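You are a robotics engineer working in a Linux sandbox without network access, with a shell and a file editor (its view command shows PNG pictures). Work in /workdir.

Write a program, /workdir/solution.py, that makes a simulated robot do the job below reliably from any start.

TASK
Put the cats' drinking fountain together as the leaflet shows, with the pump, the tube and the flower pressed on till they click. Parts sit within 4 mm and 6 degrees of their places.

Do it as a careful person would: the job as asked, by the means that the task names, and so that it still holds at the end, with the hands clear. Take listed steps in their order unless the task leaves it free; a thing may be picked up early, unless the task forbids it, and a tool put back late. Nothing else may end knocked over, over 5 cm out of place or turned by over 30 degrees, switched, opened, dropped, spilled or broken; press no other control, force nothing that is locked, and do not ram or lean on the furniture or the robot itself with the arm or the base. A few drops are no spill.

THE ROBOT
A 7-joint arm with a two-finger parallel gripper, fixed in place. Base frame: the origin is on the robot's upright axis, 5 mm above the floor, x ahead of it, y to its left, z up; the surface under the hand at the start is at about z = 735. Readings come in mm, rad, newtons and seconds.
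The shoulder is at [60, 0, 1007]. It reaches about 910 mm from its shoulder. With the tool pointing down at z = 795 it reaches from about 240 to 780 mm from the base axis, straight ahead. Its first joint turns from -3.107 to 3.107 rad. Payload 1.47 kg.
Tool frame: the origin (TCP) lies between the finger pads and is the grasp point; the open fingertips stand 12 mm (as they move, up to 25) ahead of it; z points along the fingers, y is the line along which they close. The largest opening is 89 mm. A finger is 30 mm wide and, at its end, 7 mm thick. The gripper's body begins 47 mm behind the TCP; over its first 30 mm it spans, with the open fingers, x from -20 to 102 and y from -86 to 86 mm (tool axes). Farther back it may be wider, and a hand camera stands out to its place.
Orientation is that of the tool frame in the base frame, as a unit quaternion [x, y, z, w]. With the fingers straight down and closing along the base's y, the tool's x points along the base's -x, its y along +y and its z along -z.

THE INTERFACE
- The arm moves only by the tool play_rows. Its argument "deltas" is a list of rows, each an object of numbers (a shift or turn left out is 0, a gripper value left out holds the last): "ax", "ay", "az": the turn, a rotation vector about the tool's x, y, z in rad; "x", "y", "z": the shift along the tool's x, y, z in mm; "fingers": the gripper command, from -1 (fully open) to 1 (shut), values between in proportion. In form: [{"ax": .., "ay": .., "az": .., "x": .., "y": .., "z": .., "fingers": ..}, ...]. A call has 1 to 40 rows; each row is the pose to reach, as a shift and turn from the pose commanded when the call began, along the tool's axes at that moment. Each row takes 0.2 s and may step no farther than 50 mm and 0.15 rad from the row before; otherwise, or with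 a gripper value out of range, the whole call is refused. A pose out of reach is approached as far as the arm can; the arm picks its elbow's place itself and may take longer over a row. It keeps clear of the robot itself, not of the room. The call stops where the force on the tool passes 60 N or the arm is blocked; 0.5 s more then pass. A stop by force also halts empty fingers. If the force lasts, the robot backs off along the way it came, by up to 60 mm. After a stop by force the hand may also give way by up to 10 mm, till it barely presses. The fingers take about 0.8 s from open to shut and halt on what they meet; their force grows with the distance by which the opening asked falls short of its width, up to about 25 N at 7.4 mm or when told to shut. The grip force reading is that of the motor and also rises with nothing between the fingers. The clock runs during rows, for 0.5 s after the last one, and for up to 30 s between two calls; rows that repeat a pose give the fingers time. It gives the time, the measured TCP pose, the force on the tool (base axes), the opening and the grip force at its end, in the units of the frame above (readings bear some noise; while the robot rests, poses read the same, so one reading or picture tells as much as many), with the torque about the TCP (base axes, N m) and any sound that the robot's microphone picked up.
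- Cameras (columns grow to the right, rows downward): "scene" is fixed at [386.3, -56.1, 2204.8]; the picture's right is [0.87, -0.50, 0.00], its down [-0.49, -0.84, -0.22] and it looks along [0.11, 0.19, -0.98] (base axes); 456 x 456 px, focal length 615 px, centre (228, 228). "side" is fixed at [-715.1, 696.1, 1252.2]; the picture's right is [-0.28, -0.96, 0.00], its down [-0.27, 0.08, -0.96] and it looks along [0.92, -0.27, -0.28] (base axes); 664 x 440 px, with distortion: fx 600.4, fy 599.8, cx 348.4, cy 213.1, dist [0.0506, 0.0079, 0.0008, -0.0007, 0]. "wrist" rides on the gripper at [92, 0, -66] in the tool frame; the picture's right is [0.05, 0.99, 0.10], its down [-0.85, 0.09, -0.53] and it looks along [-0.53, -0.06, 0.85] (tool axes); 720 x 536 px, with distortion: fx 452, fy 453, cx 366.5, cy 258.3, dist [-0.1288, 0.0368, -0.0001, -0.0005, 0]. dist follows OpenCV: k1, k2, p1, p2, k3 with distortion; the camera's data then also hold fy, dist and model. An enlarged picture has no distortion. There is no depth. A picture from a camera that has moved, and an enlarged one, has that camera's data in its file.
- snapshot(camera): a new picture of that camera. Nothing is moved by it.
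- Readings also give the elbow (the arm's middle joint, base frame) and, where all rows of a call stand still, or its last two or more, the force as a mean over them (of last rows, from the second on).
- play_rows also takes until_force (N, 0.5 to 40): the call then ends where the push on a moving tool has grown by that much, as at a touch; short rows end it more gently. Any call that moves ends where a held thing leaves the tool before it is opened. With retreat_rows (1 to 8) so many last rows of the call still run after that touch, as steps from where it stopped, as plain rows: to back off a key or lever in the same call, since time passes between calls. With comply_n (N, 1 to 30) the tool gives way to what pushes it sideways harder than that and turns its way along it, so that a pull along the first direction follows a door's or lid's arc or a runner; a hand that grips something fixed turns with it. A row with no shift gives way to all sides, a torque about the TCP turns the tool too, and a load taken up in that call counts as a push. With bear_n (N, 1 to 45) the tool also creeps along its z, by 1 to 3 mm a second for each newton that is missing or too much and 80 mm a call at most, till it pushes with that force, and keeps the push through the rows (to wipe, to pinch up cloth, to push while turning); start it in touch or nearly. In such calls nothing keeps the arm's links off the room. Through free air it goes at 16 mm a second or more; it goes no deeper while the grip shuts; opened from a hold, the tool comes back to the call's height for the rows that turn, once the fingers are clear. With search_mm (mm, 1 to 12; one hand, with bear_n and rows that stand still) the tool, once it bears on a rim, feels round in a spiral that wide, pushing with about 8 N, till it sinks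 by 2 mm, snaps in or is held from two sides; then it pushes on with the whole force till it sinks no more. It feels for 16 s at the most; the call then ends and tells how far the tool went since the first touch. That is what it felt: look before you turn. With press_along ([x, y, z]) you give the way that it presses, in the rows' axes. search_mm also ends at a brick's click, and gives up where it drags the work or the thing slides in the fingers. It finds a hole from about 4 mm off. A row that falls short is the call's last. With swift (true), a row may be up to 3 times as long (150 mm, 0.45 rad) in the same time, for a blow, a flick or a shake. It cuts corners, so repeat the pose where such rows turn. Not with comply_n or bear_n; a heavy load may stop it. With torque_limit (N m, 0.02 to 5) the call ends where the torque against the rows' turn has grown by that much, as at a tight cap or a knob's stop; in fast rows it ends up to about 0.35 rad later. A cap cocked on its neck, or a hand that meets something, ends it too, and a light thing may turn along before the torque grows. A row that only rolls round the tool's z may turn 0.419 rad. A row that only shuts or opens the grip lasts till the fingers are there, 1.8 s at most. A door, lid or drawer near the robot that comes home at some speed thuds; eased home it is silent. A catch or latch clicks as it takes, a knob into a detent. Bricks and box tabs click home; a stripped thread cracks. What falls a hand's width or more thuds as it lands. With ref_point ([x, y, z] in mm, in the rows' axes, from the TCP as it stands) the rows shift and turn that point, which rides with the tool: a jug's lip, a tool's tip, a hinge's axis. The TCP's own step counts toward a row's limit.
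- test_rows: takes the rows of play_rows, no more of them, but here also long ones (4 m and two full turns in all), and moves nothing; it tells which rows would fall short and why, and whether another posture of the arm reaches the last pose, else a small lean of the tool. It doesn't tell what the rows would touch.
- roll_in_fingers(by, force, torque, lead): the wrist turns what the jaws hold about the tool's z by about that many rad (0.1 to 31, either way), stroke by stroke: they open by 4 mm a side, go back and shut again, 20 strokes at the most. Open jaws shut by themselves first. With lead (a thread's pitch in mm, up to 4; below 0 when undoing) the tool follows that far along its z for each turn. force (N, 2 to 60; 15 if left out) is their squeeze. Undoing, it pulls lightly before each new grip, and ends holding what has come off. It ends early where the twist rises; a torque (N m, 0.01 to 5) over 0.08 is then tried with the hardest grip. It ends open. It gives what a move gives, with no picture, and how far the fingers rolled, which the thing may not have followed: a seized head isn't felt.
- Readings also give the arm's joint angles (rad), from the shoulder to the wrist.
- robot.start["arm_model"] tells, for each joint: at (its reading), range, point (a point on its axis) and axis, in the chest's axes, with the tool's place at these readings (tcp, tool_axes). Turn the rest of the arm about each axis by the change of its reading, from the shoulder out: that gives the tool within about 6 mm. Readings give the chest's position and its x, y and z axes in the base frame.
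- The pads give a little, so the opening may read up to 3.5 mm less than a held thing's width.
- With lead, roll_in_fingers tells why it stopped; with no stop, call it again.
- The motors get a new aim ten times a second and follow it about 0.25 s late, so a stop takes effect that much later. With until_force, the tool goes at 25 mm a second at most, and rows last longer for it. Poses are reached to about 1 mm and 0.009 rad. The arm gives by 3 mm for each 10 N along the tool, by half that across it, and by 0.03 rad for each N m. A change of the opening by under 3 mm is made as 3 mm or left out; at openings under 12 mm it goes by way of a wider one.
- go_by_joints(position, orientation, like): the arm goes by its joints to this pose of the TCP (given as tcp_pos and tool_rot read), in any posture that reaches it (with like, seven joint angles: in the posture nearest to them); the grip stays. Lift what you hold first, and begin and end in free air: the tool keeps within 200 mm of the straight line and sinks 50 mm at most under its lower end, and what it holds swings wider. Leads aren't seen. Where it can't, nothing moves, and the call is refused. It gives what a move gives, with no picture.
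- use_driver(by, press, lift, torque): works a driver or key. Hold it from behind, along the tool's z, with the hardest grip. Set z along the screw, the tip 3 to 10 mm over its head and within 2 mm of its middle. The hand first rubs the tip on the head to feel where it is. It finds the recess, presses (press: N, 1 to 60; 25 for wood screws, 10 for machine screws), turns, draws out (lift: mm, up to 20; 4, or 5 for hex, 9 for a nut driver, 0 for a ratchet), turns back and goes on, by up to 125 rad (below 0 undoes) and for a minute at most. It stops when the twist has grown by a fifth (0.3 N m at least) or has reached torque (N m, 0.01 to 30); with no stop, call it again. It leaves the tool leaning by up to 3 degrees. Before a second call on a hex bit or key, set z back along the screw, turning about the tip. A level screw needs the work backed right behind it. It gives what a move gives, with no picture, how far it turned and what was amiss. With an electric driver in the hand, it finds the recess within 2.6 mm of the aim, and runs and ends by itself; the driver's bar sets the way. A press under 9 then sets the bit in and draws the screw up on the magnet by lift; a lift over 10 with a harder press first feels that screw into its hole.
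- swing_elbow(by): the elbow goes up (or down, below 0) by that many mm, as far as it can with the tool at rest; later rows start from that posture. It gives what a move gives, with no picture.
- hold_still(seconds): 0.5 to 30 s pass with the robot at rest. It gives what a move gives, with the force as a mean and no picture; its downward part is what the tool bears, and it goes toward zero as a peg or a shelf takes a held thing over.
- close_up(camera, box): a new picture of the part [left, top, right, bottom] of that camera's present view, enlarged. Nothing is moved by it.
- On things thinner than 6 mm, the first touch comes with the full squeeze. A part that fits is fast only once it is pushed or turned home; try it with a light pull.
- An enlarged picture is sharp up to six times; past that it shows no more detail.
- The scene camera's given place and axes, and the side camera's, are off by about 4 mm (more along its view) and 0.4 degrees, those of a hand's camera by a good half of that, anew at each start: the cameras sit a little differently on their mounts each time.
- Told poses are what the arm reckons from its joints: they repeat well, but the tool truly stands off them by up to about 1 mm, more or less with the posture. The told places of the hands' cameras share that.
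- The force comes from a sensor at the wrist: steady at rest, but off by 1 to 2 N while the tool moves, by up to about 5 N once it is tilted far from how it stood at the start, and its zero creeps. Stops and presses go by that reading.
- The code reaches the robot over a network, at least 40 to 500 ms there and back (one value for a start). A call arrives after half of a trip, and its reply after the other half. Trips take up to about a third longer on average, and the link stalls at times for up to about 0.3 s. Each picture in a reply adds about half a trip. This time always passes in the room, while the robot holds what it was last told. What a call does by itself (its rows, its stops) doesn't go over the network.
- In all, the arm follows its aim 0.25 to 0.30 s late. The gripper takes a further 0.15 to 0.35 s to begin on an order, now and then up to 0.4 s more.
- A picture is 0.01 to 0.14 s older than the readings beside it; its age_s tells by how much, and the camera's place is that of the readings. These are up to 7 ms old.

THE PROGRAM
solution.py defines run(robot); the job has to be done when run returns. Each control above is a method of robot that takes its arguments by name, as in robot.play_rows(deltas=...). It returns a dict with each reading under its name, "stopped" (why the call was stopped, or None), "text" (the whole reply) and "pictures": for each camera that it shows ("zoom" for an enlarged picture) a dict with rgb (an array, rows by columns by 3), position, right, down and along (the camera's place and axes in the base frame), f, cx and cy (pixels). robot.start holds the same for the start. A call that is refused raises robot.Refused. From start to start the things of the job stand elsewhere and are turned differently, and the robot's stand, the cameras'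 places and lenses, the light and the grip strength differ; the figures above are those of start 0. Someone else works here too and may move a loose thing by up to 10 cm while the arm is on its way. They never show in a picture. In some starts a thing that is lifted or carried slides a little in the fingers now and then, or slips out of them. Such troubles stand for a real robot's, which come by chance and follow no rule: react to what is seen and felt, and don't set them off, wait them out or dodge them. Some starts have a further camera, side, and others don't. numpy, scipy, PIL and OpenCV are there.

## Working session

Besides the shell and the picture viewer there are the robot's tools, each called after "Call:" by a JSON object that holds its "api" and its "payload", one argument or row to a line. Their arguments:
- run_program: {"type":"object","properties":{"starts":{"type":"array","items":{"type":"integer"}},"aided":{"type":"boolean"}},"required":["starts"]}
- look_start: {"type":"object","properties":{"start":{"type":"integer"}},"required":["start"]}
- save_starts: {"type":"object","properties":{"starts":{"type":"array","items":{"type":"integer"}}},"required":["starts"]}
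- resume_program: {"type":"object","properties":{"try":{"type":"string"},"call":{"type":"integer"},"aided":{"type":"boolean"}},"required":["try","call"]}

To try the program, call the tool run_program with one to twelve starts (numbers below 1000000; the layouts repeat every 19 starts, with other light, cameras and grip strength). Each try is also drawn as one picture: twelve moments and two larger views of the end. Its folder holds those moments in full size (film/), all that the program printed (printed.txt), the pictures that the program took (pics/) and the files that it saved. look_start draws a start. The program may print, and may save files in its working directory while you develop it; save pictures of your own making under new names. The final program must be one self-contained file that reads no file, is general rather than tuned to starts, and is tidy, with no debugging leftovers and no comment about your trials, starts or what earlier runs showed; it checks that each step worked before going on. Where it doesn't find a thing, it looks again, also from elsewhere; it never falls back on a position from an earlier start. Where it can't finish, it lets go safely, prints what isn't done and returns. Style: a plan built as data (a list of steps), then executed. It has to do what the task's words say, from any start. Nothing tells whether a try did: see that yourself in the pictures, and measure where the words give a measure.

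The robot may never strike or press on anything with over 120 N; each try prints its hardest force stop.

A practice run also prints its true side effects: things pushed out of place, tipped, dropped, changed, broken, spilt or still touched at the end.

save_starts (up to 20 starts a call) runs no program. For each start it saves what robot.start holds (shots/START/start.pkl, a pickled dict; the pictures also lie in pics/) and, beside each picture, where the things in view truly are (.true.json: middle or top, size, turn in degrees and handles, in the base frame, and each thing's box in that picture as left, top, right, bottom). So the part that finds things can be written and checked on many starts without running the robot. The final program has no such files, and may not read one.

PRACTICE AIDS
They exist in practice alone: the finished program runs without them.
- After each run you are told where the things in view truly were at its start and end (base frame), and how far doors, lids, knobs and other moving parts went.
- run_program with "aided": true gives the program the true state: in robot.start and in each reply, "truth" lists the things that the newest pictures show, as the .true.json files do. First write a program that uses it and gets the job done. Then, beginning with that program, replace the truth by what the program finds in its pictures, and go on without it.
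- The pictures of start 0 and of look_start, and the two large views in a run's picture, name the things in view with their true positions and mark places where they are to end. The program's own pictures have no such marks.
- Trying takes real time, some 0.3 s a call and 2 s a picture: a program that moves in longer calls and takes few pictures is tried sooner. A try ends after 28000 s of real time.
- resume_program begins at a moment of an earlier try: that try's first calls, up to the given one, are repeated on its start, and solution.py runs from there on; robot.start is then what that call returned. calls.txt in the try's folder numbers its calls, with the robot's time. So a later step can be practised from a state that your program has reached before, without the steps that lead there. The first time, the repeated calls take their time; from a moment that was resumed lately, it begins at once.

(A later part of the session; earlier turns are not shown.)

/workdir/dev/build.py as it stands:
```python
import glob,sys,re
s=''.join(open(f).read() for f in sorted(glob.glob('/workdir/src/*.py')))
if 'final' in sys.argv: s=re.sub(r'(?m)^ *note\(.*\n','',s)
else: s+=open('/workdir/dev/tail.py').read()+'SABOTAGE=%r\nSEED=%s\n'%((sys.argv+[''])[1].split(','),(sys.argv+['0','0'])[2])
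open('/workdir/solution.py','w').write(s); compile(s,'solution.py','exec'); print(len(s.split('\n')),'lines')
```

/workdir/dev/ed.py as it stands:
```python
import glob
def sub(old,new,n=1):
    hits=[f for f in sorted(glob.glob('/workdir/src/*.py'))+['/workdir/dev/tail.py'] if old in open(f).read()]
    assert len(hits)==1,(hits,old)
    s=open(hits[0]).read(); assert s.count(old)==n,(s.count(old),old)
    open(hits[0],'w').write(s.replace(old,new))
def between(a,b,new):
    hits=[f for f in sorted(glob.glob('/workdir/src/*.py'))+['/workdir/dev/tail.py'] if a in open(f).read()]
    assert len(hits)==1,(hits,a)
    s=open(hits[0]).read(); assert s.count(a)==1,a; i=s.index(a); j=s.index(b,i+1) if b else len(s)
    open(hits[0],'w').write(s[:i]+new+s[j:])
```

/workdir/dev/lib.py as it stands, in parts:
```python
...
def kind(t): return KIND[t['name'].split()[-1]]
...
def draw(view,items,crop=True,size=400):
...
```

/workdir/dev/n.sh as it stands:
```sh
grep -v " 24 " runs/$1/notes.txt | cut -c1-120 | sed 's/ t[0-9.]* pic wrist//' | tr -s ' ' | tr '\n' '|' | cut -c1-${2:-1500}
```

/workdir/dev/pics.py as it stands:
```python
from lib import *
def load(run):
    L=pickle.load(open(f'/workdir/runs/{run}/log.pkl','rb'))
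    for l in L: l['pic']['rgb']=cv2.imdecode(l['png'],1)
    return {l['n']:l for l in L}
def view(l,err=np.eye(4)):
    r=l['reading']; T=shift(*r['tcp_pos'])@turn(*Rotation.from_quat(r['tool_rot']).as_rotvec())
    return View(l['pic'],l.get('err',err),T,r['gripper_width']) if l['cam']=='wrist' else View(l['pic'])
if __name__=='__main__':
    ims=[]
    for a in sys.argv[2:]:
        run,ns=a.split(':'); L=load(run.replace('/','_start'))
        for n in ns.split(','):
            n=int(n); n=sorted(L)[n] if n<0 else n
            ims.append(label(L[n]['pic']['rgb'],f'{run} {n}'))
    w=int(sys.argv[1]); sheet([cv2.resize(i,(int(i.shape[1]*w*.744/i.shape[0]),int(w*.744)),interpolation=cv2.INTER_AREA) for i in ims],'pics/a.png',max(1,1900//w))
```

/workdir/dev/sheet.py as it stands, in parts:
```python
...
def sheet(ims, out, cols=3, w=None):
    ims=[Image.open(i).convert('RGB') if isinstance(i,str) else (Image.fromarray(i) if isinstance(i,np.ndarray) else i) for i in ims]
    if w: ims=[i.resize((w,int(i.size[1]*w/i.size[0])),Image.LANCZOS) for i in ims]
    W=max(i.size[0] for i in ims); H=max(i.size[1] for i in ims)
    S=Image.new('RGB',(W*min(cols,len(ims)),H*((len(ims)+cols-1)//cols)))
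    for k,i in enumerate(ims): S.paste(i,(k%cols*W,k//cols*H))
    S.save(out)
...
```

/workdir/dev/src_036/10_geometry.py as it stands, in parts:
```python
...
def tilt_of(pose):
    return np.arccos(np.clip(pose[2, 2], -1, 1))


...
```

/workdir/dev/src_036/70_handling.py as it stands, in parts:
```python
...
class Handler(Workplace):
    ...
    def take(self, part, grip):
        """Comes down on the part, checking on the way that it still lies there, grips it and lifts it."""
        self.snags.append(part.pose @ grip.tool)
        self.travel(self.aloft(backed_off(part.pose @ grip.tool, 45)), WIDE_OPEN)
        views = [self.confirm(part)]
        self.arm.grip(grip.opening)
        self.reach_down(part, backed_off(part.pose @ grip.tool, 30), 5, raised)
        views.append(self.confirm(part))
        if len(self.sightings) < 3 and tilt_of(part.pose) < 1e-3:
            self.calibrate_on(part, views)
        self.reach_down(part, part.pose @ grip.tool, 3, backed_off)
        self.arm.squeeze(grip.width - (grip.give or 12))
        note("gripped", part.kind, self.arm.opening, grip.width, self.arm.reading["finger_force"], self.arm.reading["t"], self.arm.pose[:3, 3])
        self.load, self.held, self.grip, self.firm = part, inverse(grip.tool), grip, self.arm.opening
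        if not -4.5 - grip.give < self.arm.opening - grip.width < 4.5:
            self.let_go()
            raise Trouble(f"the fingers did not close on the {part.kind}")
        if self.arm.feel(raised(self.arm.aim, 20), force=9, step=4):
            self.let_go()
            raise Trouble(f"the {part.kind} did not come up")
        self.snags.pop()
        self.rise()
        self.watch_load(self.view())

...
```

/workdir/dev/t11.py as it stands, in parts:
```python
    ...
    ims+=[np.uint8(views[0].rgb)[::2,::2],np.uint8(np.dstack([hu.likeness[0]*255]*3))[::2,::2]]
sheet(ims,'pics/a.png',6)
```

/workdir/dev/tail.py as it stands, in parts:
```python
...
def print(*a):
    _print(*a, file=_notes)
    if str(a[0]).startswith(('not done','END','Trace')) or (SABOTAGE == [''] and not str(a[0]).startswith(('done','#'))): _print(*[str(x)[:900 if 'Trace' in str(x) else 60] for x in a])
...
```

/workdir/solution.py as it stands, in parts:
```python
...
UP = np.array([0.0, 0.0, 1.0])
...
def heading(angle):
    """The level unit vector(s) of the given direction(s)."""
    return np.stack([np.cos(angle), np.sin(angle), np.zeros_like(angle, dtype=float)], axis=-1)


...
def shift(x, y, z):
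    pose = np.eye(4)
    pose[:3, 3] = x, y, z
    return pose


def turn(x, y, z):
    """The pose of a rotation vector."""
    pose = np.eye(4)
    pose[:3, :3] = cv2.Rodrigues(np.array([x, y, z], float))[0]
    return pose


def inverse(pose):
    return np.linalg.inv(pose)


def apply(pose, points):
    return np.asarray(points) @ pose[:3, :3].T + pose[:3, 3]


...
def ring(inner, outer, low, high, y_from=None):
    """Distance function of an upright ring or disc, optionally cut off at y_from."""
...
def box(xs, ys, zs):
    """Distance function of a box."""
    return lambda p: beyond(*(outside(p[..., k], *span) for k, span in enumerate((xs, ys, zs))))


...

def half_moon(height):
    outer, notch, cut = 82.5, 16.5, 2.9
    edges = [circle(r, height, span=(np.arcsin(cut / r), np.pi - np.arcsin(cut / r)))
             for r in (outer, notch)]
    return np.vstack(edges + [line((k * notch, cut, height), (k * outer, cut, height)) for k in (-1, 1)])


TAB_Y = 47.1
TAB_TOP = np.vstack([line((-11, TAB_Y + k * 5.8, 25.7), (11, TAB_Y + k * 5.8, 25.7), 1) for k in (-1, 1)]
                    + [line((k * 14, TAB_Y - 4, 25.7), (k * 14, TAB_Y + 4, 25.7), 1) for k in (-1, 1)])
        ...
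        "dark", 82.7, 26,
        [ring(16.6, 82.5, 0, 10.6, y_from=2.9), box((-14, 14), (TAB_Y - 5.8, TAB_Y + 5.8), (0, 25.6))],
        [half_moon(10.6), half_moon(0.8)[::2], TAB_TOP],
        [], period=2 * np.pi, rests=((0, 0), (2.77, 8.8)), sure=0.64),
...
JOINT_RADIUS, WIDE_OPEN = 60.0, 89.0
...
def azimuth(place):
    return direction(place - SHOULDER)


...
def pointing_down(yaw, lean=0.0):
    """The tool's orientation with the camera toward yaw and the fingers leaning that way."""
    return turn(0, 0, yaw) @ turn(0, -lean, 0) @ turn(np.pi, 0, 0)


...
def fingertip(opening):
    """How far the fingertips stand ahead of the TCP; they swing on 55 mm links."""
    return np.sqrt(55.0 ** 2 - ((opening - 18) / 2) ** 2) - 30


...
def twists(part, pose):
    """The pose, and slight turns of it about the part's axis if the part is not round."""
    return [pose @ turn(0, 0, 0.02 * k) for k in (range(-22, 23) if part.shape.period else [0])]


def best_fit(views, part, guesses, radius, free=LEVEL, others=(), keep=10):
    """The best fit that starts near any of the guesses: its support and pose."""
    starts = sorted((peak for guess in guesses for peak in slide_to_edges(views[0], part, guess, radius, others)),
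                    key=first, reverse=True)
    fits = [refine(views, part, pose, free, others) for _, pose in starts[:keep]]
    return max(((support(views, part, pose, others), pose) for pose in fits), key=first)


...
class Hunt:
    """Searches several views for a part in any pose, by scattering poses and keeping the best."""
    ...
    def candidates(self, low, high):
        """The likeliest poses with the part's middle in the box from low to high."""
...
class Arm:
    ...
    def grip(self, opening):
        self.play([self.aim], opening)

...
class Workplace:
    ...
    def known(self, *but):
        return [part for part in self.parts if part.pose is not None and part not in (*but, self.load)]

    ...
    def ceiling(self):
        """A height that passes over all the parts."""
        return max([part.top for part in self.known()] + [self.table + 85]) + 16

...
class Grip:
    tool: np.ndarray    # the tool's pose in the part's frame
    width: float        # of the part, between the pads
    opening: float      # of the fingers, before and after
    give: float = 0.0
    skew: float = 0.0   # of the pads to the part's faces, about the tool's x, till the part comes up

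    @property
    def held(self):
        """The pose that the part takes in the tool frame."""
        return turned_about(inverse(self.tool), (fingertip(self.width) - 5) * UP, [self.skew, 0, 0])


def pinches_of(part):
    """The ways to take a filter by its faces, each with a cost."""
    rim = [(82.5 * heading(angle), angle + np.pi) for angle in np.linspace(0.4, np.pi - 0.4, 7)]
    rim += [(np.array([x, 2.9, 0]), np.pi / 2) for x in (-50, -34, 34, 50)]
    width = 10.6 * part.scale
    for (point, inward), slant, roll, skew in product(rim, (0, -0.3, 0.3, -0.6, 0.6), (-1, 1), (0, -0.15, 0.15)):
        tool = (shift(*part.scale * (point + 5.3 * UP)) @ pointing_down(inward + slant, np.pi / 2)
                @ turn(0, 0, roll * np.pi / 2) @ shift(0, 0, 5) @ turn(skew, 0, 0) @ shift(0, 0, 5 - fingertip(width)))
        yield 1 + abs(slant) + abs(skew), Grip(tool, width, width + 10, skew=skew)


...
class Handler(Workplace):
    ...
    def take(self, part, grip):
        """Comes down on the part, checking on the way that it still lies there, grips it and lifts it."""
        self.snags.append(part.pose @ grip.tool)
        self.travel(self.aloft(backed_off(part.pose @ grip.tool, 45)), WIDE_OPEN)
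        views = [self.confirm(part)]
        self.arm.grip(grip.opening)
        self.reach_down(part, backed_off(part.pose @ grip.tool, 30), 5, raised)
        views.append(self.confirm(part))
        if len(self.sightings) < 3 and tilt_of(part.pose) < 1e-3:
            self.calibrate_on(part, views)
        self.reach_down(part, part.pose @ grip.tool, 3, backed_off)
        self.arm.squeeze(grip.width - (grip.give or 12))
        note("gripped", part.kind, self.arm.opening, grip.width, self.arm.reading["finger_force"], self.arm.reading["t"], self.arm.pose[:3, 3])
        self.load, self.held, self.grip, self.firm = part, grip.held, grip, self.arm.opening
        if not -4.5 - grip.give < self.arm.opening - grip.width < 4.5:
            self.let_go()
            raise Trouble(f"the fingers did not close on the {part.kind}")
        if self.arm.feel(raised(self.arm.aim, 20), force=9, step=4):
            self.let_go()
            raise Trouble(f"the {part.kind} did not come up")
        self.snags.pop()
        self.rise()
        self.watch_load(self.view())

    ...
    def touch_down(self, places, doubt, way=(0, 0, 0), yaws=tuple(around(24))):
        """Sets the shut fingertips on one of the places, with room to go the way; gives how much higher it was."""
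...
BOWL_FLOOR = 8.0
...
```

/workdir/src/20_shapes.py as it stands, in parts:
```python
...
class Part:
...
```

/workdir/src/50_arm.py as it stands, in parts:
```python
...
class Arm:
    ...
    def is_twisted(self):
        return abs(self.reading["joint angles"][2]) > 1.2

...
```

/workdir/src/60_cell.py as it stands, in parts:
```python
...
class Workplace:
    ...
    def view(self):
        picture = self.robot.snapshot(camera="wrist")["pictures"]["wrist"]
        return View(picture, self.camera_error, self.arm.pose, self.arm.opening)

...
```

```bash
cd /workdir && cat > dev/t12.py <<'E'
from t8 import *
L=load('043_start54'); ims=[]
for n in (48,55,59,63):
    l=L[n]; t=min([t for t in l['truth'] if kind(t)=='filter'],key=lambda t:np.linalg.norm(np.subtract(t['centre'],l['reading']['tcp_pos']))); v=view(l); p=Part('filter',scale=l['parts'][0]['scale'])
    if l['held'] is not None:
        p.pose=v.tool@l['held']; print(n,t['tilt'],np.degrees(tilt_of(p.pose)),v.tool[:3,:3].T@(t['centre']-p.place),v.opening,np.round(l['reading']['joint angles'],1)); ims.append(draw(v,[(p,p.pose,())],False,460))
    else: ims.append(cv2.resize(l['pic']['rgb'],(460,460)))
sheet(ims,'pics/a.png',4)
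E
python3 dev/t12.py
```

```text
55 158 150.91438071888035 [ 0.89 -5.31 -1.15] 11.5 [-0.1  1.2  0.6  1.1  0.4  1.4 -0.6]
59 97 90.57054728181203 [ 0.54 -4.86 -1.79] 11.5 [ 0.1 -0.2  0.9  2.   0.2  1.  -0.1]
63 29 22.26018516905773 [ 0.8  -3.99 -1.41] 11.5 [-0.8  1.7  1.5  1.3 -0.5  1.4 -3.1]
```

View /workdir/pics/a.png

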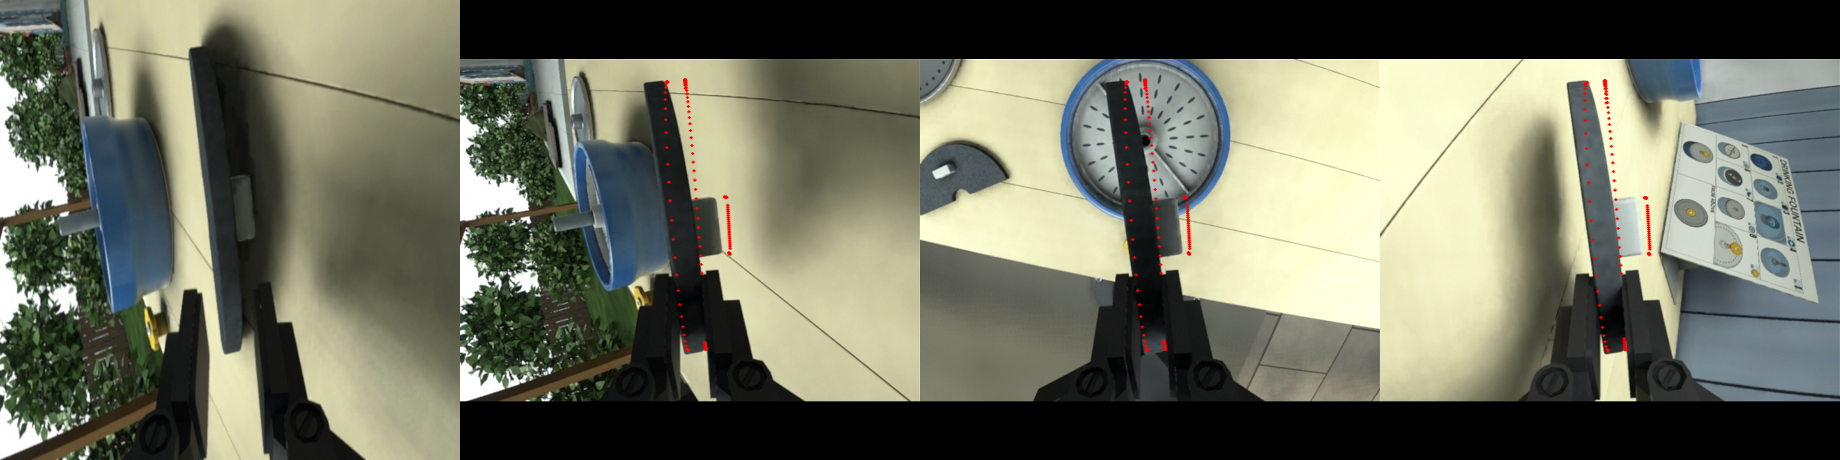

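```bash
cd /workdir/dev && python3 - <<'E'
from ed import *
between('    skew: float = 0.0','\n\ndef pinches_of','')
sub(', skew=skew)',')')
sub('part, grip.held, grip, self.arm.opening','part, inverse(grip.tool), grip, self.arm.opening')
E
cd .. && python3 dev/resume.py 036/56 553 10 && echo "ATTEMPTS = 2" >> solution.py
```

```text
1797 lines
```

Call:
{"api": "resume_program", "payload": {
  "try": "036_start56",
  "call": 552,
  "aided": true
}}

```text
start 56: the program ran to its end; ended at 1254 s after 95 calls; force stops 0; side effects: none; picture: runs/044_start56/film.png
truly, at the start (base frame, mm): fountain bowl middle [693.0, 38.0, 778.0], turned -178.0 degrees; sponge sleeve middle [470.0, 11.0, 753.0], turned 15.0 degrees; filter basket middle [878.0, -153.0, 755.0], turned -31.0 degrees; charcoal filter middle [344.0, 289.0, 754.0], turned -14.0 degrees; charcoal filter middle [695.0, -232.0, 754.0], turned -37.0 degrees; drinking dish middle [528.0, 349.0, 757.0], turned 13.0 degrees; fountain pump middle [501.0, 157.0, 763.0], turned 49.0 degrees; riser tube middle [365.0, 98.0, 752.0], turned 157.0 degrees; flower spout middle [565.0, -109.0, 755.0], turned -95.0 degrees
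truly, at the end (base frame, mm): fountain bowl middle [691.0, 39.0, 778.0], turned -178.0 degrees; sponge sleeve middle [690.0, 39.0, 766.0], turned 6.0 degrees; filter basket middle [691.0, 38.0, 798.0], turned 39.0 degrees; charcoal filter middle [666.0, 70.0, 801.0], turned 39.0 degrees; charcoal filter middle [717.0, 7.0, 801.0], turned -141.0 degrees; drinking dish middle [690.0, 39.0, 824.0], turned -6.0 degrees; fountain pump middle [691.0, 39.0, 770.0], turned 43.0 degrees; riser tube middle [691.0, 39.0, 817.0], turned -121.0 degrees; flower spout middle [691.0, 39.0, 858.0], turned -81.0 degrees
END seated 9 heard snap peak 28 N cpu 51
```

```bash
cd /workdir && sh dev/n.sh 044_start56; python3 dev/resume.py 036/55 301 7 && echo "ATTEMPTS = 2; del PLAN[2:-1]" >> solution.py
```

```text
 #3| #6| inspect flower 0.24 [ 1.9 -0.8 -1.4] 0.09| #8| locate flower 0.0 [688.8 41.8 742.1] 0.0| #11| #13| #16| hunt flower 0.83 [669.2 93.8 832.5] 179.34 at [688.8 41.8 742.1]| #18| #20| inspect flower 0.24 [-0.5 -1.7 -1.1] 0.11| rearrange flower 672 False False| rearrange flower 672 True False| rearrange flower 3264 True 25.95| #22| confirm flower 0.9 [-0.5 -1.3 0. ]| #26| confirm flower 0.81 [-0.12 -0.65 0. ]| gripped flower 25.1 25.95 28.3 1140.8 [668.6 89.6 861.4]| #33| in hand 0.84 0.34 [1. 0.4 0.4] [ 0. -0.02 -0. ]| #37| in hand 0.84 0.66 [-0.11 -0.11 0.56] [ 0. -0. 0.]| #44| locate flower 0.81 [458.6 337.3 753. ] 1.0| grip flower 1.55 [-0. 6.6 32.2] lean 0.6 0.4| #46| confirm flower 0.99 [-0.6 0.03 0. ]| #50| confirm flower 0.97 [ 0.5 -0.67 0. ]| gripped flower 48.0 48.19 27.8 1184.5 [473. 317.5 776.4]| #57| in hand 0.96 0.77 [-1. 0.3 0.4] [-0. -0.04 -0.01]| #61| in hand 0.93 0.62 [ 0.03 -0.24 0.68] [0.01 0. 0.01]| guide tube 0.8 [0.4 0.06 0. ] [ 0. 0. -0.]| #63| in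 hand 0.94 0.75 [0.02 0.52 0.15] [-0. 0. -0.]| lowered flower [0. 0. 0.] [ 0.1 -0. 2.2] [0.2 0.1 0.8] 0| #70| #72| inspect flower 0.86 [-0.1 0.7 1.5] 0.01| post 0.0 [0. 0. 0.]|done: set the flower on the tube| top 2.0| press [ 0.1 -0.5 3. ] 896.1 893.7| press [-1.2 -0.7 7. ] 896.0 891.2| press [-1.2 -0.6 8.8] 896.0 888.7| press [-2.7 -0.5 12.8] 896.0 886.2| press [-2.8 -1. 14.8] 895.9 883.7| press [-3.4 -0.5 18.5] 895.9 881.2| press [-3. -0.9 20.5] 895.8 878.7| press [-3.4 -0.3 24.2] 895.7 876.2| press [-3
1797 lines
```

Call:
{"api": "resume_program", "payload": {
  "try": "036_start55",
  "call": 300,
  "aided": true
}}

```text
start 55: the program ran to its end; ended at 1112 s after 186 calls; force stops 0; side effects: wf spout on the floor; picture: runs/045_start55/film.png
truly, at the start (base frame, mm): fountain bowl middle [407.0, 457.0, 779.0], turned -74.0 degrees; sponge sleeve middle [474.0, 245.0, 753.0], turned 30.0 degrees; filter basket middle [714.0, 298.0, 755.0], turned 135.0 degrees; charcoal filter middle [104.0, 588.0, 754.0], turned 95.0 degrees; charcoal filter middle [537.0, 101.0, 754.0], turned -64.0 degrees; drinking dish middle [216.0, 740.0, 757.0], turned 11.0 degrees; fountain pump middle [293.0, 589.0, 763.0], turned -70.0 degrees; riser tube middle [340.0, 655.0, 752.0], turned 0.0 degrees; flower spout middle [249.0, 328.0, 755.0], turned -83.0 degrees
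truly, at the end (base frame, mm): fountain bowl middle [408.0, 459.0, 779.0], turned -74.0 degrees; sponge sleeve middle [408.0, 459.0, 766.0], turned 26.0 degrees; filter basket middle [409.0, 460.0, 798.0], turned -92.0 degrees; charcoal filter middle [369.0, 462.0, 801.0], turned 88.0 degrees; charcoal filter middle [450.0, 460.0, 801.0], turned -91.0 degrees; drinking dish middle [216.0, 740.0, 757.0], turned 11.0 degrees; fountain pump middle [408.0, 459.0, 770.0], turned -71.0 degrees; riser tube middle [408.0, 459.0, 818.0], turned 142.0 degrees; flower spout middle [-254.0, 819.0, 15.0], turned 92.0 degrees
trouble: the filter was not found
END seated 7 heard peak 1 N cpu 104
```

```bash
cd /workdir && sh dev/n.sh 045_start55
```

```text
 #4| #6| inspect filter 0.55 [4.2 5.8 1.3] 0.1| #8| locate filter 0.45 [354.5 464.1 741.4] 0.0| #10| #13| #15| hunt filter 0.6 [377.9 450.8 818.7] 88.36 at [387.8 442.9 741.4]| #18 t672.7 pic scene| spot dish 0.94 [219.2 738. 756.4]| spot filter 0.81 [541. 96.5 753.6]| spot filter 0.57 [424.5 59.3 753.6]| spot flower 0.08 [715.9 658.5 759.3]| #21| locate filter 0.95 [501. 81.9 741.4] 0.0| grip filter 0.94 [-0. 44.2 40.4] lean 0.0 0.0| #23| confirm filter 0.95 [-0.12 0.12 0. ]| #27| confirm filter 0.92 [-0.18 0. 0. ]| gripped filter 26.4 26.27 28.5 699.2 [540. 101.4 782.1]| #33| in hand 0.89 0.39 [0.53 0.04 0.87] [-0.01 0. -0.02]| #36| in hand 0.85 0.69 [-0.15 0.5 -0.09] [0.02 0. 0.02]| guide basket 0.81 [ 0.07 -0.24 0. ] [ 0. 0. -0.]| #39| in hand 0.83 0.68 [-0.07 -0.07 0.14] [ 0. -0. 0.01]| lowered filter [0. 0. 0.] [ 0.24 0.24 -0.37] [-0.4 -0.2 0.2] 0| #46| #48| inspect filter 0.98 [ 1.3 0.5 -0.8] 0.03| post 0.89 [-0.54 -0.68 0. ]|done: lay the first filter in the basket| #51| locate filter 0.38 [467.4 73.1 741.4] 0.0| #53|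 #55| #57| hunt filter 0.29 [387.8 10.2 790.3] 89.39 at [436.6 39.1 741.4]| #59 t774.0 pic scene| spot dish 0.94 [219.2 738. 756.4]| spot filter 0.56 [422. 64.3 753.6]| spot flower 0.07 [728.2 646.2 759.3]| #61| locate filter 0.43 [465.4 75.4 741.4] 0.0| #64| #66| #68| hunt filter 0.29 [315.2 30.8 874.4] 143.87 at [434.4 42.1 741.4]| #71| locate filter 0.35 [387.9 462.1 741.4] 0.0| #73| #75| #78| hunt filter 0.62 [373.3 443.2 827.7] 90.2 at [408.5 458.3 7
```

```bash
cd /workdir && ls runs | tail -3 && rm -rf dev/src_045 && cp -r src dev/src_045 && python3 dev/build.py final && awk 'length>120{print FILENAME": "FNR": "length}' solution.py && grep -n "note(" solution.py; grep -n "is_plate\|\.give\b" solution.py | cut -c1-120; cat > dev/unused.py <<'E'
import ast,sys,re,collections
s=open('/workdir/solution.py').read(); t=ast.parse(s)
words=collections.Counter(re.findall(r'[A-Za-z_]\w*',s))
for n in ast.walk(t):
    if isinstance(n,(ast.FunctionDef,ast.ClassDef)) and words[n.name]<2 and n.name!='run': print('unused def',n.name)
    if isinstance(n,ast.alias) and words[n.asname or n.name]<2: print('unused import',n.name)
    if isinstance(n,ast.Attribute) and isinstance(n.ctx,ast.Store) and not any(isinstance(m,ast.Attribute) and m.attr==n.attr and isinstance(m.ctx,ast.Load) for m in ast.walk(t)): print('unused attr',n.attr)
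    if isinstance(n,ast.FunctionDef):
        st={m.id for m in ast.walk(n) if isinstance(m,ast.Name) and isinstance(m.ctx,ast.Store)}|{a.arg for a in n.args.args}
        ld={m.id for m in ast.walk(n) if isinstance(m,ast.Name) and isinstance(m.ctx,ast.Load)}
        if st-ld-{'_','self'}: print('unused local',n.name,st-ld-{'_','self'})
for n in t.body:
    if isinstance(n,ast.Assign):
        for m in ast.walk(n):
            if isinstance(m,ast.Name) and isinstance(m.ctx,ast.Store) and words[m.id]<2: print('unused global',m.id)
import builtins
names={m.id for m in ast.walk(t) if isinstance(m,ast.Name) and isinstance(m.ctx,ast.Store)}|{m.name for m in ast.walk(t) if isinstance(m,(ast.FunctionDef,ast.ClassDef,ast.ExceptHandler))}|{m.arg for m in ast.walk(t) if isinstance(m,ast.arg)}|{m.asname or m.name for m in ast.walk(t) if isinstance(m,ast.alias)}|set(dir(builtins))
print('undefined',{m.id for m in ast.walk(t) if isinstance(m,ast.Name)}-names)
E
python3 dev/unused.py
```

```text
043_start54
044_start56
045_start55
1721 lines
solution.py: 1129: 129
solution.py: 1222: 122
solution.py: 1517: 130
solution.py: 1591: 125
196:    def is_plate(self):
1211:        if abs(axis[2]) > 0.85 or part.shape.is_plate:
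1227:            yield cost, Grip(tool, width, min(width + (6 if awkward else 10), WIDE_OPEN), hold.give)
1325:        self.arm.squeeze(grip.width - (grip.give or 12))
1327:        if not -4.5 - grip.give < self.arm.opening - grip.width < 4.5:
1356:        squash = np.diag([1, self.arm.opening / self.grip.width if self.grip.give else 1, 1, 1])
1437:        best = part.place + 0.5 * part.extent * part.shape.is_plate * unit(way)
undefined set()
```

```bash
cd /workdir && awk 'length>120' solution.py; sed -n 1,75p src/70_handling.py
```

```text
        guesses = Hunt(views, part, self.known()).candidates(place - [95, 95, -8], place + [95, 95, self.ceiling() - self.table])
        for yaw, lean, spin, (rank, height), (offset, bite) in product(yaws, leans, spins, enumerate(hold.heights), pads):
        self.table += self.touch_down([apply(bowl.pose, bowl.scale * (BOWL_FLOOR * UP + 52 * heading(azimuth(bowl.place) + side)))
            quality, pose = best_fit([view], guide, twists(guide, guide.pose), 3, others=self.known(guide) + [part], keep=20)
# ---------------------------------------------------------------------------- taking and placing parts


@dataclass
class Hold:
    """A place at which a kind of part can be taken."""
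    width: float        # between the pads
    heights: tuple      # the best first
    cost: float = 0.0
    give: float = 0.0   # how far the part is squashed there
    yaws: tuple = tuple(around(24))
    y: float = 0.0      # how far it lies off the part's axis


HOLDS = {"pump": [Hold(44, (16, 20, 24))],
         "sponge": [Hold(58, (12, 16, 20), give=11)],
         "tube": [Hold(18, (66, 58, 44))],
         "basket": [Hold(30, (18, 23))],
         "filter": [Hold(28, (19.5, 23), yaws=(-np.pi / 2, np.pi / 2), y=TAB_Y),
                    Hold(12, (19.5, 23), 0.5, yaws=(0, np.pi), y=TAB_Y)],
         "dish": [Hold(31, (22, 26))],
         "flower": [Hold(52, (18, 22)), Hold(28, (9, 5), 1.0)]}


@dataclass
class Grip:
    tool: np.ndarray    # the tool's pose in the part's frame
    width: float        # of the part, between the pads
    opening: float      # of the fingers, before and after
    give: float = 0.0


def pinches_of(part):
    """The ways to take a filter by its faces, each with a cost."""
    rim = [(82.5 * heading(angle), angle + np.pi) for angle in np.linspace(0.4, np.pi - 0.4, 7)]
    rim += [(np.array([x, 2.9, 0]), np.pi / 2) for x in (-50, -34, 34, 50)]
    width = 10.6 * part.scale
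    for (point, inward), slant, roll, skew in product(rim, (0, -0.3, 0.3, -0.6, 0.6), (-1, 1), (0, -0.15, 0.15)):
        tool = (shift(*part.scale * (point + 5.3 * UP)) @ pointing_down(inward + slant, np.pi / 2)
                @ turn(0, 0, roll * np.pi / 2) @ shift(0, 0, 5) @ turn(skew, 0, 0) @ shift(0, 0, 5 - fingertip(width)))
        yield 1 + abs(slant) + abs(skew), Grip(tool, width, width + 10)


def grips_of(part, awkward):
    """The ways to take the part as it lies, each with a cost; the awkward ones only on demand."""
    axis = part.pose[:3, 2]
    if part.kind == "filter" and axis[2] < 0.7:
        yield from pinches_of(part)
    for hold in HOLDS[part.kind]:
        if abs(axis[2]) > 0.85 or part.shape.is_plate:
            frame = part.pose @ turn(np.pi * (axis[2] < 0), 0, 0)
            yaws, leans, spins, pads = hold.yaws, (0, 0.22, 0.4, 0.55, 0.7), (0,), ((0, 6),)
            if awkward:
                leans, pads = leans + (-0.25, -0.4, -0.52), pads + ((-8, 6), (8, 6))
        else:
            frame = turn(0, 0, direction(axis))
            yaws, leans = around(2), (0, 0.3, -0.3, 0.6, -0.6, 0.8, 0.95, 1.1)
            spins = (0, -0.2, 0.2, -0.4, 0.4) if awkward else (0,)
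            pads = ((0, 6), (-7, 6), (7, 6), (-8, 3), (8, 3), (-10, 3), (-11, 2))
        width = part.scale * hold.width
        for yaw, lean, spin, (rank, height), (offset, bite) in product(yaws, leans, spins, enumerate(hold.heights), pads):
            tool = turn(0, 0, spin) @ inverse(part.pose) @ frame @ pointing_down(yaw, lean)
            tool[:3, 3] = part.scale * np.array([0, hold.y, height])
            tool = tool @ shift(-offset, 0, bite - fingertip(width))
            cost = hold.cost + 0.3 * rank + 0.02 * abs(offset) + 0.05 * (6 - bite) + 2 * abs(spin)
            yield cost, Grip(tool, width, min(width + (6 if awkward else 10), WIDE_OPEN), hold.give)


class Handler(Workplace):
    """Takes parts, watches them in the fingers and lets them go."""

    def __init__(self, robot):
        super().__init__(robot)
        self.grip = None        # in which the load was taken
        self.firm = 0.0         # the opening at which the fingers halted on it
```

```bash
cd /workdir/dev && python3 - <<'E'
from ed import *
sub('''        guesses = Hunt(views, part, self.known()).candidates(place - [95, 95, -8], place + [95, 95, self.ceiling() - self.table])
''','''        low, high = place + [-95, -95, 8], place + [95, 95, self.ceiling() - self.table]
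        guesses = Hunt(views, part, self.known()).candidates(low, high)
''')
sub('''        width = part.scale * hold.width
        for yaw, lean, spin, (rank, height), (offset, bite) in product(yaws, leans, spins, enumerate(hold.heights), pads):
''','''        width, heights = part.scale * hold.width, enumerate(hold.heights)
        for yaw, lean, spin, (rank, height), (offset, bite) in product(yaws, leans, spins, heights, pads):
''')
sub('min(width + (6 if awkward else 10), WIDE_OPEN)','width + (6 if awkward else 10)')
sub('''        self.table += self.touch_down([apply(bowl.pose, bowl.scale * (BOWL_FLOOR * UP + 52 * heading(azimuth(bowl.place) + side)))
                                       for side in (1.8, -1.8)], 25)
''','''        floor = BOWL_FLOOR * UP + 52 * heading(azimuth(bowl.place) + np.array([1.8, -1.8]))
        self.table += self.touch_down(apply(bowl.pose, bowl.scale * floor), 25)
''')
sub('''            quality, pose = best_fit([view], guide, twists(guide, guide.pose), 3, others=self.known(guide) + [part], keep=20)
''','''            others = self.known(guide) + [part]
            quality, pose = best_fit([view], guide, twists(guide, guide.pose), 3, others=others, keep=20)
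''')
# the filter's measures in one place
sub('''def half_moon(height):
    outer, notch, cut = 82.5, 16.5, 2.9
''','''FILTER_RADIUS, FILTER_NOTCH, FILTER_CUT, FILTER_THICKNESS = 82.5, 16.5, 2.9, 10.6


def half_moon(height):
    outer, notch, cut = FILTER_RADIUS, FILTER_NOTCH, FILTER_CUT
''')
sub('''        [ring(16.6, 82.5, 0, 10.6, y_from=2.9), box((-14, 14), (TAB_Y - 5.8, TAB_Y + 5.8), (0, 25.6))],
        [half_moon(10.6), half_moon(0.8)[::2], TAB_TOP],''','''        [ring(FILTER_NOTCH, FILTER_RADIUS, 0, FILTER_THICKNESS, y_from=FILTER_CUT),
         box((-14, 14), (TAB_Y - 5.8, TAB_Y + 5.8), (0, 25.6))],
        [half_moon(FILTER_THICKNESS), half_moon(0.8)[::2], TAB_TOP],''')
between('    rim = [(82.5 *','def grips_of','''    rim = [(FILTER_RADIUS * heading(angle), angle + np.pi) for angle in np.linspace(0.4, np.pi - 0.4, 7)]
    rim += [(np.array([x, FILTER_CUT, 0]), np.pi / 2) for x in (-50, -34, 34, 50)]
    width = FILTER_THICKNESS * part.scale
    for (point, inward), slant, roll, skew in product(rim, (0, -0.3, 0.3, -0.6, 0.6), (-1, 1), (0, -0.15, 0.15)):
        at_rim = shift(*part.scale * point + width / 2 * UP) @ pointing_down(inward + slant, np.pi / 2)
        pads = at_rim @ turn(0, 0, roll * np.pi / 2) @ shift(0, 0, 5) @ turn(skew, 0, 0)
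        yield 1 + abs(slant) + abs(skew), Grip(pads @ shift(0, 0, 5 - fingertip(width)), width, width + 10)


''')
E
cd .. && python3 dev/build.py final && awk 'length>120' solution.py; python3 dev/unused.py; python3 dev/build.py; cat dev/judge.py | head -40
```

```text
1727 lines
undefined set()
1803 lines
# verdict from the truth in the last logged pictures
import sys,pickle,glob,numpy as np
for d in sorted(glob.glob('/workdir/runs/%s_*'%sys.argv[1])):
    print(d, sorted(x.split('/')[-1] for x in glob.glob(d+'/*')))
    break
```

Call:
{"api": "run_program", "payload": {
  "starts": [60,61,62,63,64,65,66,67,68,69]
}}

```text
start 60: the program ran to its end; ended at 1177 s after 545 calls; force stops 0; side effects: none; picture: runs/046_start60/film.png
truly, at the start (base frame, mm): fountain bowl middle [602.0, 188.0, 768.0], turned -37.0 degrees; sponge sleeve middle [530.0, 50.0, 743.0], turned 16.0 degrees; filter basket middle [443.0, 523.0, 745.0], turned -19.0 degrees; charcoal filter middle [283.0, 394.0, 744.0], turned -51.0 degrees; charcoal filter middle [704.0, -127.0, 744.0], turned -52.0 degrees; drinking dish middle [816.0, 11.0, 747.0], turned 28.0 degrees; fountain pump middle [628.0, -20.0, 753.0], turned 179.0 degrees; riser tube middle [487.0, 310.0, 742.0], turned -62.0 degrees; flower spout middle [625.0, 415.0, 745.0], turned 168.0 degrees
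truly, at the end (base frame, mm): fountain bowl middle [603.0, 188.0, 768.0], turned -36.0 degrees; sponge sleeve middle [603.0, 187.0, 756.0], turned 18.0 degrees; filter basket middle [603.0, 187.0, 788.0], turned 55.0 degrees; charcoal filter middle [635.0, 163.0, 791.0], turned -125.0 degrees; charcoal filter middle [570.0, 210.0, 791.0], turned 55.0 degrees; drinking dish middle [603.0, 188.0, 814.0], turned 37.0 degrees; fountain pump middle [603.0, 188.0, 760.0], turned -175.0 degrees; riser tube middle [603.0, 188.0, 807.0], turned -51.0 degrees; flower spout middle [603.0, 188.0, 849.0], turned 159.0 degrees
trouble: the basket was not found
trouble: the part slipped out of the fingers
END seated 9 heard snap snap snap peak 34 N cpu 221

start 61: the program ran to its end; ended at 823 s after 463 calls; force stops 0; side effects: none; picture: runs/046_start61/film.png
truly, at the start (base frame, mm): fountain bowl middle [418.0, 530.0, 774.0], turned -32.0 degrees; sponge sleeve middle [209.0, 459.0, 746.0], turned -99.0 degrees; filter basket middle [676.0, 534.0, 748.0], turned -74.0 degrees; charcoal filter middle [56.0, 405.0, 747.0], turned 174.0 degrees; charcoal filter middle [649.0, 342.0, 747.0], turned -6.0 degrees; drinking dish middle [56.0, 607.0, 750.0], turned 86.0 degrees; fountain pump middle [373.0, 350.0, 756.0], turned -103.0 degrees; riser tube middle [240.0, 609.0, 745.0], turned 165.0 degrees; flower spout middle [528.0, 352.0, 748.0], turned 136.0 degrees
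truly, at the end (base frame, mm): fountain bowl middle [419.0, 530.0, 774.0], turned -32.0 degrees; sponge sleeve middle [419.0, 529.0, 760.0], turned -89.0 degrees; filter basket middle [419.0, 530.0, 795.0], turned -164.0 degrees; charcoal filter middle [431.0, 488.0, 799.0], turned -164.0 degrees; charcoal filter middle [407.0, 572.0, 799.0], turned 16.0 degrees; drinking dish middle [419.0, 530.0, 824.0], turned 83.0 degrees; fountain pump middle [419.0, 530.0, 765.0], turned -102.0 degrees; riser tube middle [419.0, 530.0, 817.0], turned -35.0 degrees; flower spout middle [419.0, 530.0, 862.0], turned 1.0 degrees
trouble: the part slipped out of the fingers
trouble: the flower no longer lies where it did
trouble: the flower did not sink into its seat
END seated 9 heard snap snap snap peak 28 N cpu 88

start 62: the program ran to its end; ended at 663 s after 326 calls; force stops 0; side effects: none; picture: runs/046_start62/film.png
truly, at the start (base frame, mm): fountain bowl middle [621.0, 348.0, 770.0], turned -45.0 degrees; sponge sleeve middle [466.0, 292.0, 744.0], turned 177.0 degrees; filter basket middle [460.0, 611.0, 746.0], turned 57.0 degrees; charcoal filter middle [251.0, 539.0, 745.0], turned 103.0 degrees; charcoal filter middle [677.0, 100.0, 745.0], turned -24.0 degrees; drinking dish middle [875.0, 233.0, 748.0], turned 39.0 degrees; fountain pump middle [392.0, 390.0, 753.0], turned 170.0 degrees; riser tube middle [429.0, 467.0, 742.0], turned -54.0 degrees; flower spout middle [548.0, 146.0, 745.0], turned -27.0 degrees
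truly, at the end (base frame, mm): fountain bowl middle [621.0, 348.0, 770.0], turned -45.0 degrees; sponge sleeve middle [621.0, 348.0, 757.0], turned 93.0 degrees; filter basket middle [621.0, 349.0, 790.0], turned 67.0 degrees; charcoal filter middle [583.0, 365.0, 793.0], turned 67.0 degrees; charcoal filter middle [660.0, 334.0, 793.0], turned -112.0 degrees; drinking dish middle [621.0, 348.0, 818.0], turned -14.0 degrees; fountain pump middle [621.0, 348.0, 761.0], turned 162.0 degrees; riser tube middle [621.0, 348.0, 811.0], turned 131.0 degrees; flower spout middle [621.0, 348.0, 854.0], turned -24.0 degrees
END seated 9 heard snap snap snap peak 17 N cpu 65

start 63: the program ran to its end; ended at 696 s after 348 calls; force stops 0; side effects: none; picture: runs/046_start63/film.png
truly, at the start (base frame, mm): fountain bowl middle [564.0, 183.0, 790.0], turned -64.0 degrees; sponge sleeve middle [489.0, 25.0, 761.0], turned 154.0 degrees; filter basket middle [412.0, 548.0, 763.0], turned 109.0 degrees; charcoal filter middle [185.0, 379.0, 762.0], turned -67.0 degrees; charcoal filter middle [611.0, -150.0, 762.0], turned -43.0 degrees; drinking dish middle [767.0, 15.0, 765.0], turned 29.0 degrees; fountain pump middle [346.0, 280.0, 771.0], turned 65.0 degrees; riser tube middle [298.0, 187.0, 759.0], turned -147.0 degrees; flower spout middle [346.0, 127.0, 762.0], turned 69.0 degrees
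truly, at the end (base frame, mm): fountain bowl middle [565.0, 184.0, 790.0], turned -64.0 degrees; sponge sleeve middle [565.0, 185.0, 776.0], turned -151.0 degrees; filter basket middle [565.0, 185.0, 813.0], turned 55.0 degrees; charcoal filter middle [526.0, 211.0, 816.0], turned 55.0 degrees; charcoal filter middle [603.0, 159.0, 816.0], turned -124.0 degrees; drinking dish middle [564.0, 183.0, 843.0], turned 25.0 degrees; fountain pump middle [565.0, 184.0, 780.0], turned 61.0 degrees; riser tube middle [565.0, 184.0, 835.0], turned -37.0 degrees; flower spout middle [565.0, 184.0, 883.0], turned 176.0 degrees
END seated 9 heard snap snap snap peak 39 N cpu 75

start 64: the program ran to its end; ended at 666 s after 349 calls; force stops 0; side effects: none; picture: runs/046_start64/film.png
truly, at the start (base frame, mm): fountain bowl middle [640.0, 316.0, 790.0], turned -41.0 degrees; sponge sleeve middle [543.0, 177.0, 761.0], turned 61.0 degrees; filter basket middle [421.0, 610.0, 763.0], turned -177.0 degrees; charcoal filter middle [317.0, 404.0, 762.0], turned 147.0 degrees; charcoal filter middle [751.0, -25.0, 762.0], turned -31.0 degrees; drinking dish middle [858.0, 98.0, 765.0], turned 52.0 degrees; fountain pump middle [445.0, 251.0, 771.0], turned 144.0 degrees; riser tube middle [491.0, 423.0, 759.0], turned -65.0 degrees; flower spout middle [598.0, 105.0, 762.0], turned 0.0 degrees
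truly, at the end (base frame, mm): fountain bowl middle [640.0, 316.0, 790.0], turned -41.0 degrees; sponge sleeve middle [639.0, 317.0, 776.0], turned 147.0 degrees; filter basket middle [640.0, 316.0, 812.0], turned -118.0 degrees; charcoal filter middle [599.0, 337.0, 815.0], turned 63.0 degrees; charcoal filter middle [681.0, 295.0, 815.0], turned -117.0 degrees; drinking dish middle [639.0, 316.0, 842.0], turned 56.0 degrees; fountain pump middle [640.0, 316.0, 780.0], turned 133.0 degrees; riser tube middle [640.0, 316.0, 834.0], turned 130.0 degrees; flower spout middle [640.0, 316.0, 881.0], turned 3.0 degrees
END seated 9 heard snap snap snap peak 37 N cpu 78

start 65: the program ran to its end; ended at 839 s after 406 calls; force stops 0; side effects: none; picture: runs/046_start65/film.png
truly, at the start (base frame, mm): fountain bowl middle [685.0, 301.0, 784.0], turned -32.0 degrees; sponge sleeve middle [527.0, 490.0, 758.0], turned -23.0 degrees; filter basket middle [427.0, 570.0, 760.0], turned 32.0 degrees; charcoal filter middle [405.0, 327.0, 759.0], turned -55.0 degrees; charcoal filter middle [759.0, -50.0, 759.0], turned -57.0 degrees; drinking dish middle [931.0, 52.0, 762.0], turned -50.0 degrees; fountain pump middle [631.0, 499.0, 768.0], turned 26.0 degrees; riser tube middle [663.0, 90.0, 757.0], turned -15.0 degrees; flower spout middle [538.0, 187.0, 760.0], turned 78.0 degrees
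truly, at the end (base frame, mm): fountain bowl middle [689.0, 304.0, 784.0], turned -32.0 degrees; sponge sleeve middle [689.0, 304.0, 771.0], turned -21.0 degrees; filter basket middle [690.0, 305.0, 803.0], turned 60.0 degrees; charcoal filter middle [655.0, 325.0, 806.0], turned 60.0 degrees; charcoal filter middle [725.0, 286.0, 806.0], turned -120.0 degrees; drinking dish middle [689.0, 304.0, 829.0], turned -48.0 degrees; fountain pump middle [689.0, 304.0, 775.0], turned 13.0 degrees; riser tube middle [689.0, 304.0, 822.0], turned 131.0 degrees; flower spout middle [689.0, 304.0, 864.0], turned 137.0 degrees
END seated 9 heard snap snap snap peak 35 N cpu 87

start 66: the program ran to its end; ended at 639 s after 348 calls; force stops 0; side effects: none; picture: runs/046_start66/film.png
truly, at the start (base frame, mm): fountain bowl middle [642.0, 214.0, 782.0], turned 52.0 degrees; sponge sleeve middle [570.0, -16.0, 755.0], turned 109.0 degrees; filter basket middle [479.0, 533.0, 757.0], turned -134.0 degrees; charcoal filter middle [372.0, 277.0, 756.0], turned -9.0 degrees; charcoal filter middle [758.0, -164.0, 756.0], turned 177.0 degrees; drinking dish middle [855.0, 30.0, 759.0], turned 73.0 degrees; fountain pump middle [513.0, 48.0, 765.0], turned 115.0 degrees; riser tube middle [572.0, 437.0, 754.0], turned 88.0 degrees; flower spout middle [399.0, 137.0, 757.0], turned 94.0 degrees
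truly, at the end (base frame, mm): fountain bowl middle [644.0, 215.0, 782.0], turned 52.0 degrees; sponge sleeve middle [643.0, 216.0, 769.0], turned 103.0 degrees; filter basket middle [644.0, 215.0, 802.0], turned -124.0 degrees; charcoal filter middle [679.0, 190.0, 805.0], turned -125.0 degrees; charcoal filter middle [609.0, 238.0, 805.0], turned 55.0 degrees; drinking dish middle [644.0, 215.0, 829.0], turned 56.0 degrees; fountain pump middle [644.0, 215.0, 773.0], turned 111.0 degrees; riser tube middle [644.0, 215.0, 822.0], turned -64.0 degrees; flower spout middle [644.0, 215.0, 865.0], turned 101.0 degrees
END seated 9 heard snap snap snap peak 13 N cpu 86

start 67: the program ran to its end; ended at 701 s after 364 calls; force stops 0; side effects: none; picture: runs/046_start67/film.png
truly, at the start (base frame, mm): fountain bowl middle [544.0, 265.0, 774.0], turned -35.0 degrees; sponge sleeve middle [517.0, 70.0, 745.0], turned 15.0 degrees; filter basket middle [257.0, 631.0, 747.0], turned -29.0 degrees; charcoal filter middle [176.0, 395.0, 746.0], turned -9.0 degrees; charcoal filter middle [760.0, -26.0, 746.0], turned -55.0 degrees; drinking dish middle [867.0, 206.0, 749.0], turned 160.0 degrees; fountain pump middle [440.0, 162.0, 755.0], turned -160.0 degrees; riser tube middle [347.0, 363.0, 743.0], turned 36.0 degrees; flower spout middle [288.0, 212.0, 746.0], turned -19.0 degrees
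truly, at the end (base frame, mm): fountain bowl middle [544.0, 266.0, 774.0], turned -36.0 degrees; sponge sleeve middle [544.0, 266.0, 760.0], turned 43.0 degrees; filter basket middle [544.0, 266.0, 796.0], turned -116.0 degrees; charcoal filter middle [585.0, 246.0, 800.0], turned -116.0 degrees; charcoal filter middle [502.0, 287.0, 800.0], turned 63.0 degrees; drinking dish middle [544.0, 265.0, 827.0], turned 119.0 degrees; fountain pump middle [544.0, 266.0, 764.0], turned -51.0 degrees; riser tube middle [544.0, 266.0, 819.0], turned -132.0 degrees; flower spout middle [544.0, 266.0, 866.0], turned 60.0 degrees
trouble: the tube no longer lies where it did
END seated 9 heard snap snap snap peak 24 N cpu 85

start 68: the program ran to its end; ended at 673 s after 344 calls; force stops 0; side effects: none; picture: runs/046_start68/film.png
truly, at the start (base frame, mm): fountain bowl middle [279.0, 584.0, 772.0], turned -4.0 degrees; sponge sleeve middle [116.0, 457.0, 744.0], turned -173.0 degrees; filter basket middle [553.0, 644.0, 746.0], turned 6.0 degrees; charcoal filter middle [-23.0, 451.0, 745.0], turned 171.0 degrees; charcoal filter middle [564.0, 413.0, 745.0], turned -1.0 degrees; drinking dish middle [-143.0, 652.0, 748.0], turned 90.0 degrees; fountain pump middle [107.0, 621.0, 754.0], turned 39.0 degrees; riser tube middle [146.0, 703.0, 743.0], turned -108.0 degrees; flower spout middle [415.0, 395.0, 745.0], turned -176.0 degrees
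truly, at the end (base frame, mm): fountain bowl middle [281.0, 584.0, 772.0], turned -5.0 degrees; sponge sleeve middle [281.0, 585.0, 759.0], turned -179.0 degrees; filter basket middle [281.0, 585.0, 794.0], turned 104.0 degrees; charcoal filter middle [239.0, 574.0, 797.0], turned 104.0 degrees; charcoal filter middle [326.0, 596.0, 797.0], turned -76.0 degrees; drinking dish middle [280.0, 584.0, 823.0], turned 90.0 degrees; fountain pump middle [281.0, 584.0, 763.0], turned 39.0 degrees; riser tube middle [281.0, 584.0, 816.0], turned -5.0 degrees; flower spout middle [281.0, 584.0, 862.0], turned 179.0 degrees
END seated 9 heard snap snap snap peak 35 N cpu 75

start 69: the program ran to its end; ended at 564 s after 303 calls; force stops 0; side effects: none; picture: runs/046_start69/film.png
truly, at the start (base frame, mm): fountain bowl middle [607.0, 156.0, 769.0], turned -53.0 degrees; sponge sleeve middle [448.0, 142.0, 742.0], turned 59.0 degrees; filter basket middle [345.0, 494.0, 744.0], turned 28.0 degrees; charcoal filter middle [297.0, 292.0, 743.0], turned 119.0 degrees; charcoal filter middle [705.0, -142.0, 743.0], turned -58.0 degrees; drinking dish middle [818.0, 19.0, 746.0], turned 16.0 degrees; fountain pump middle [384.0, 183.0, 752.0], turned -119.0 degrees; riser tube middle [426.0, 267.0, 741.0], turned 109.0 degrees; flower spout middle [542.0, -3.0, 744.0], turned -61.0 degrees
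truly, at the end (base frame, mm): fountain bowl middle [604.0, 156.0, 769.0], turned -53.0 degrees; sponge sleeve middle [604.0, 157.0, 756.0], turned 65.0 degrees; filter basket middle [604.0, 157.0, 791.0], turned 50.0 degrees; charcoal filter middle [571.0, 185.0, 794.0], turned 51.0 degrees; charcoal filter middle [637.0, 130.0, 794.0], turned -130.0 degrees; drinking dish middle [604.0, 156.0, 819.0], turned 21.0 degrees; fountain pump middle [604.0, 156.0, 760.0], turned -112.0 degrees; riser tube middle [604.0, 156.0, 811.0], turned -69.0 degrees; flower spout middle [604.0, 156.0, 856.0], turned -10.0 degrees
END seated 9 heard snap snap snap peak 42 N cpu 61
```

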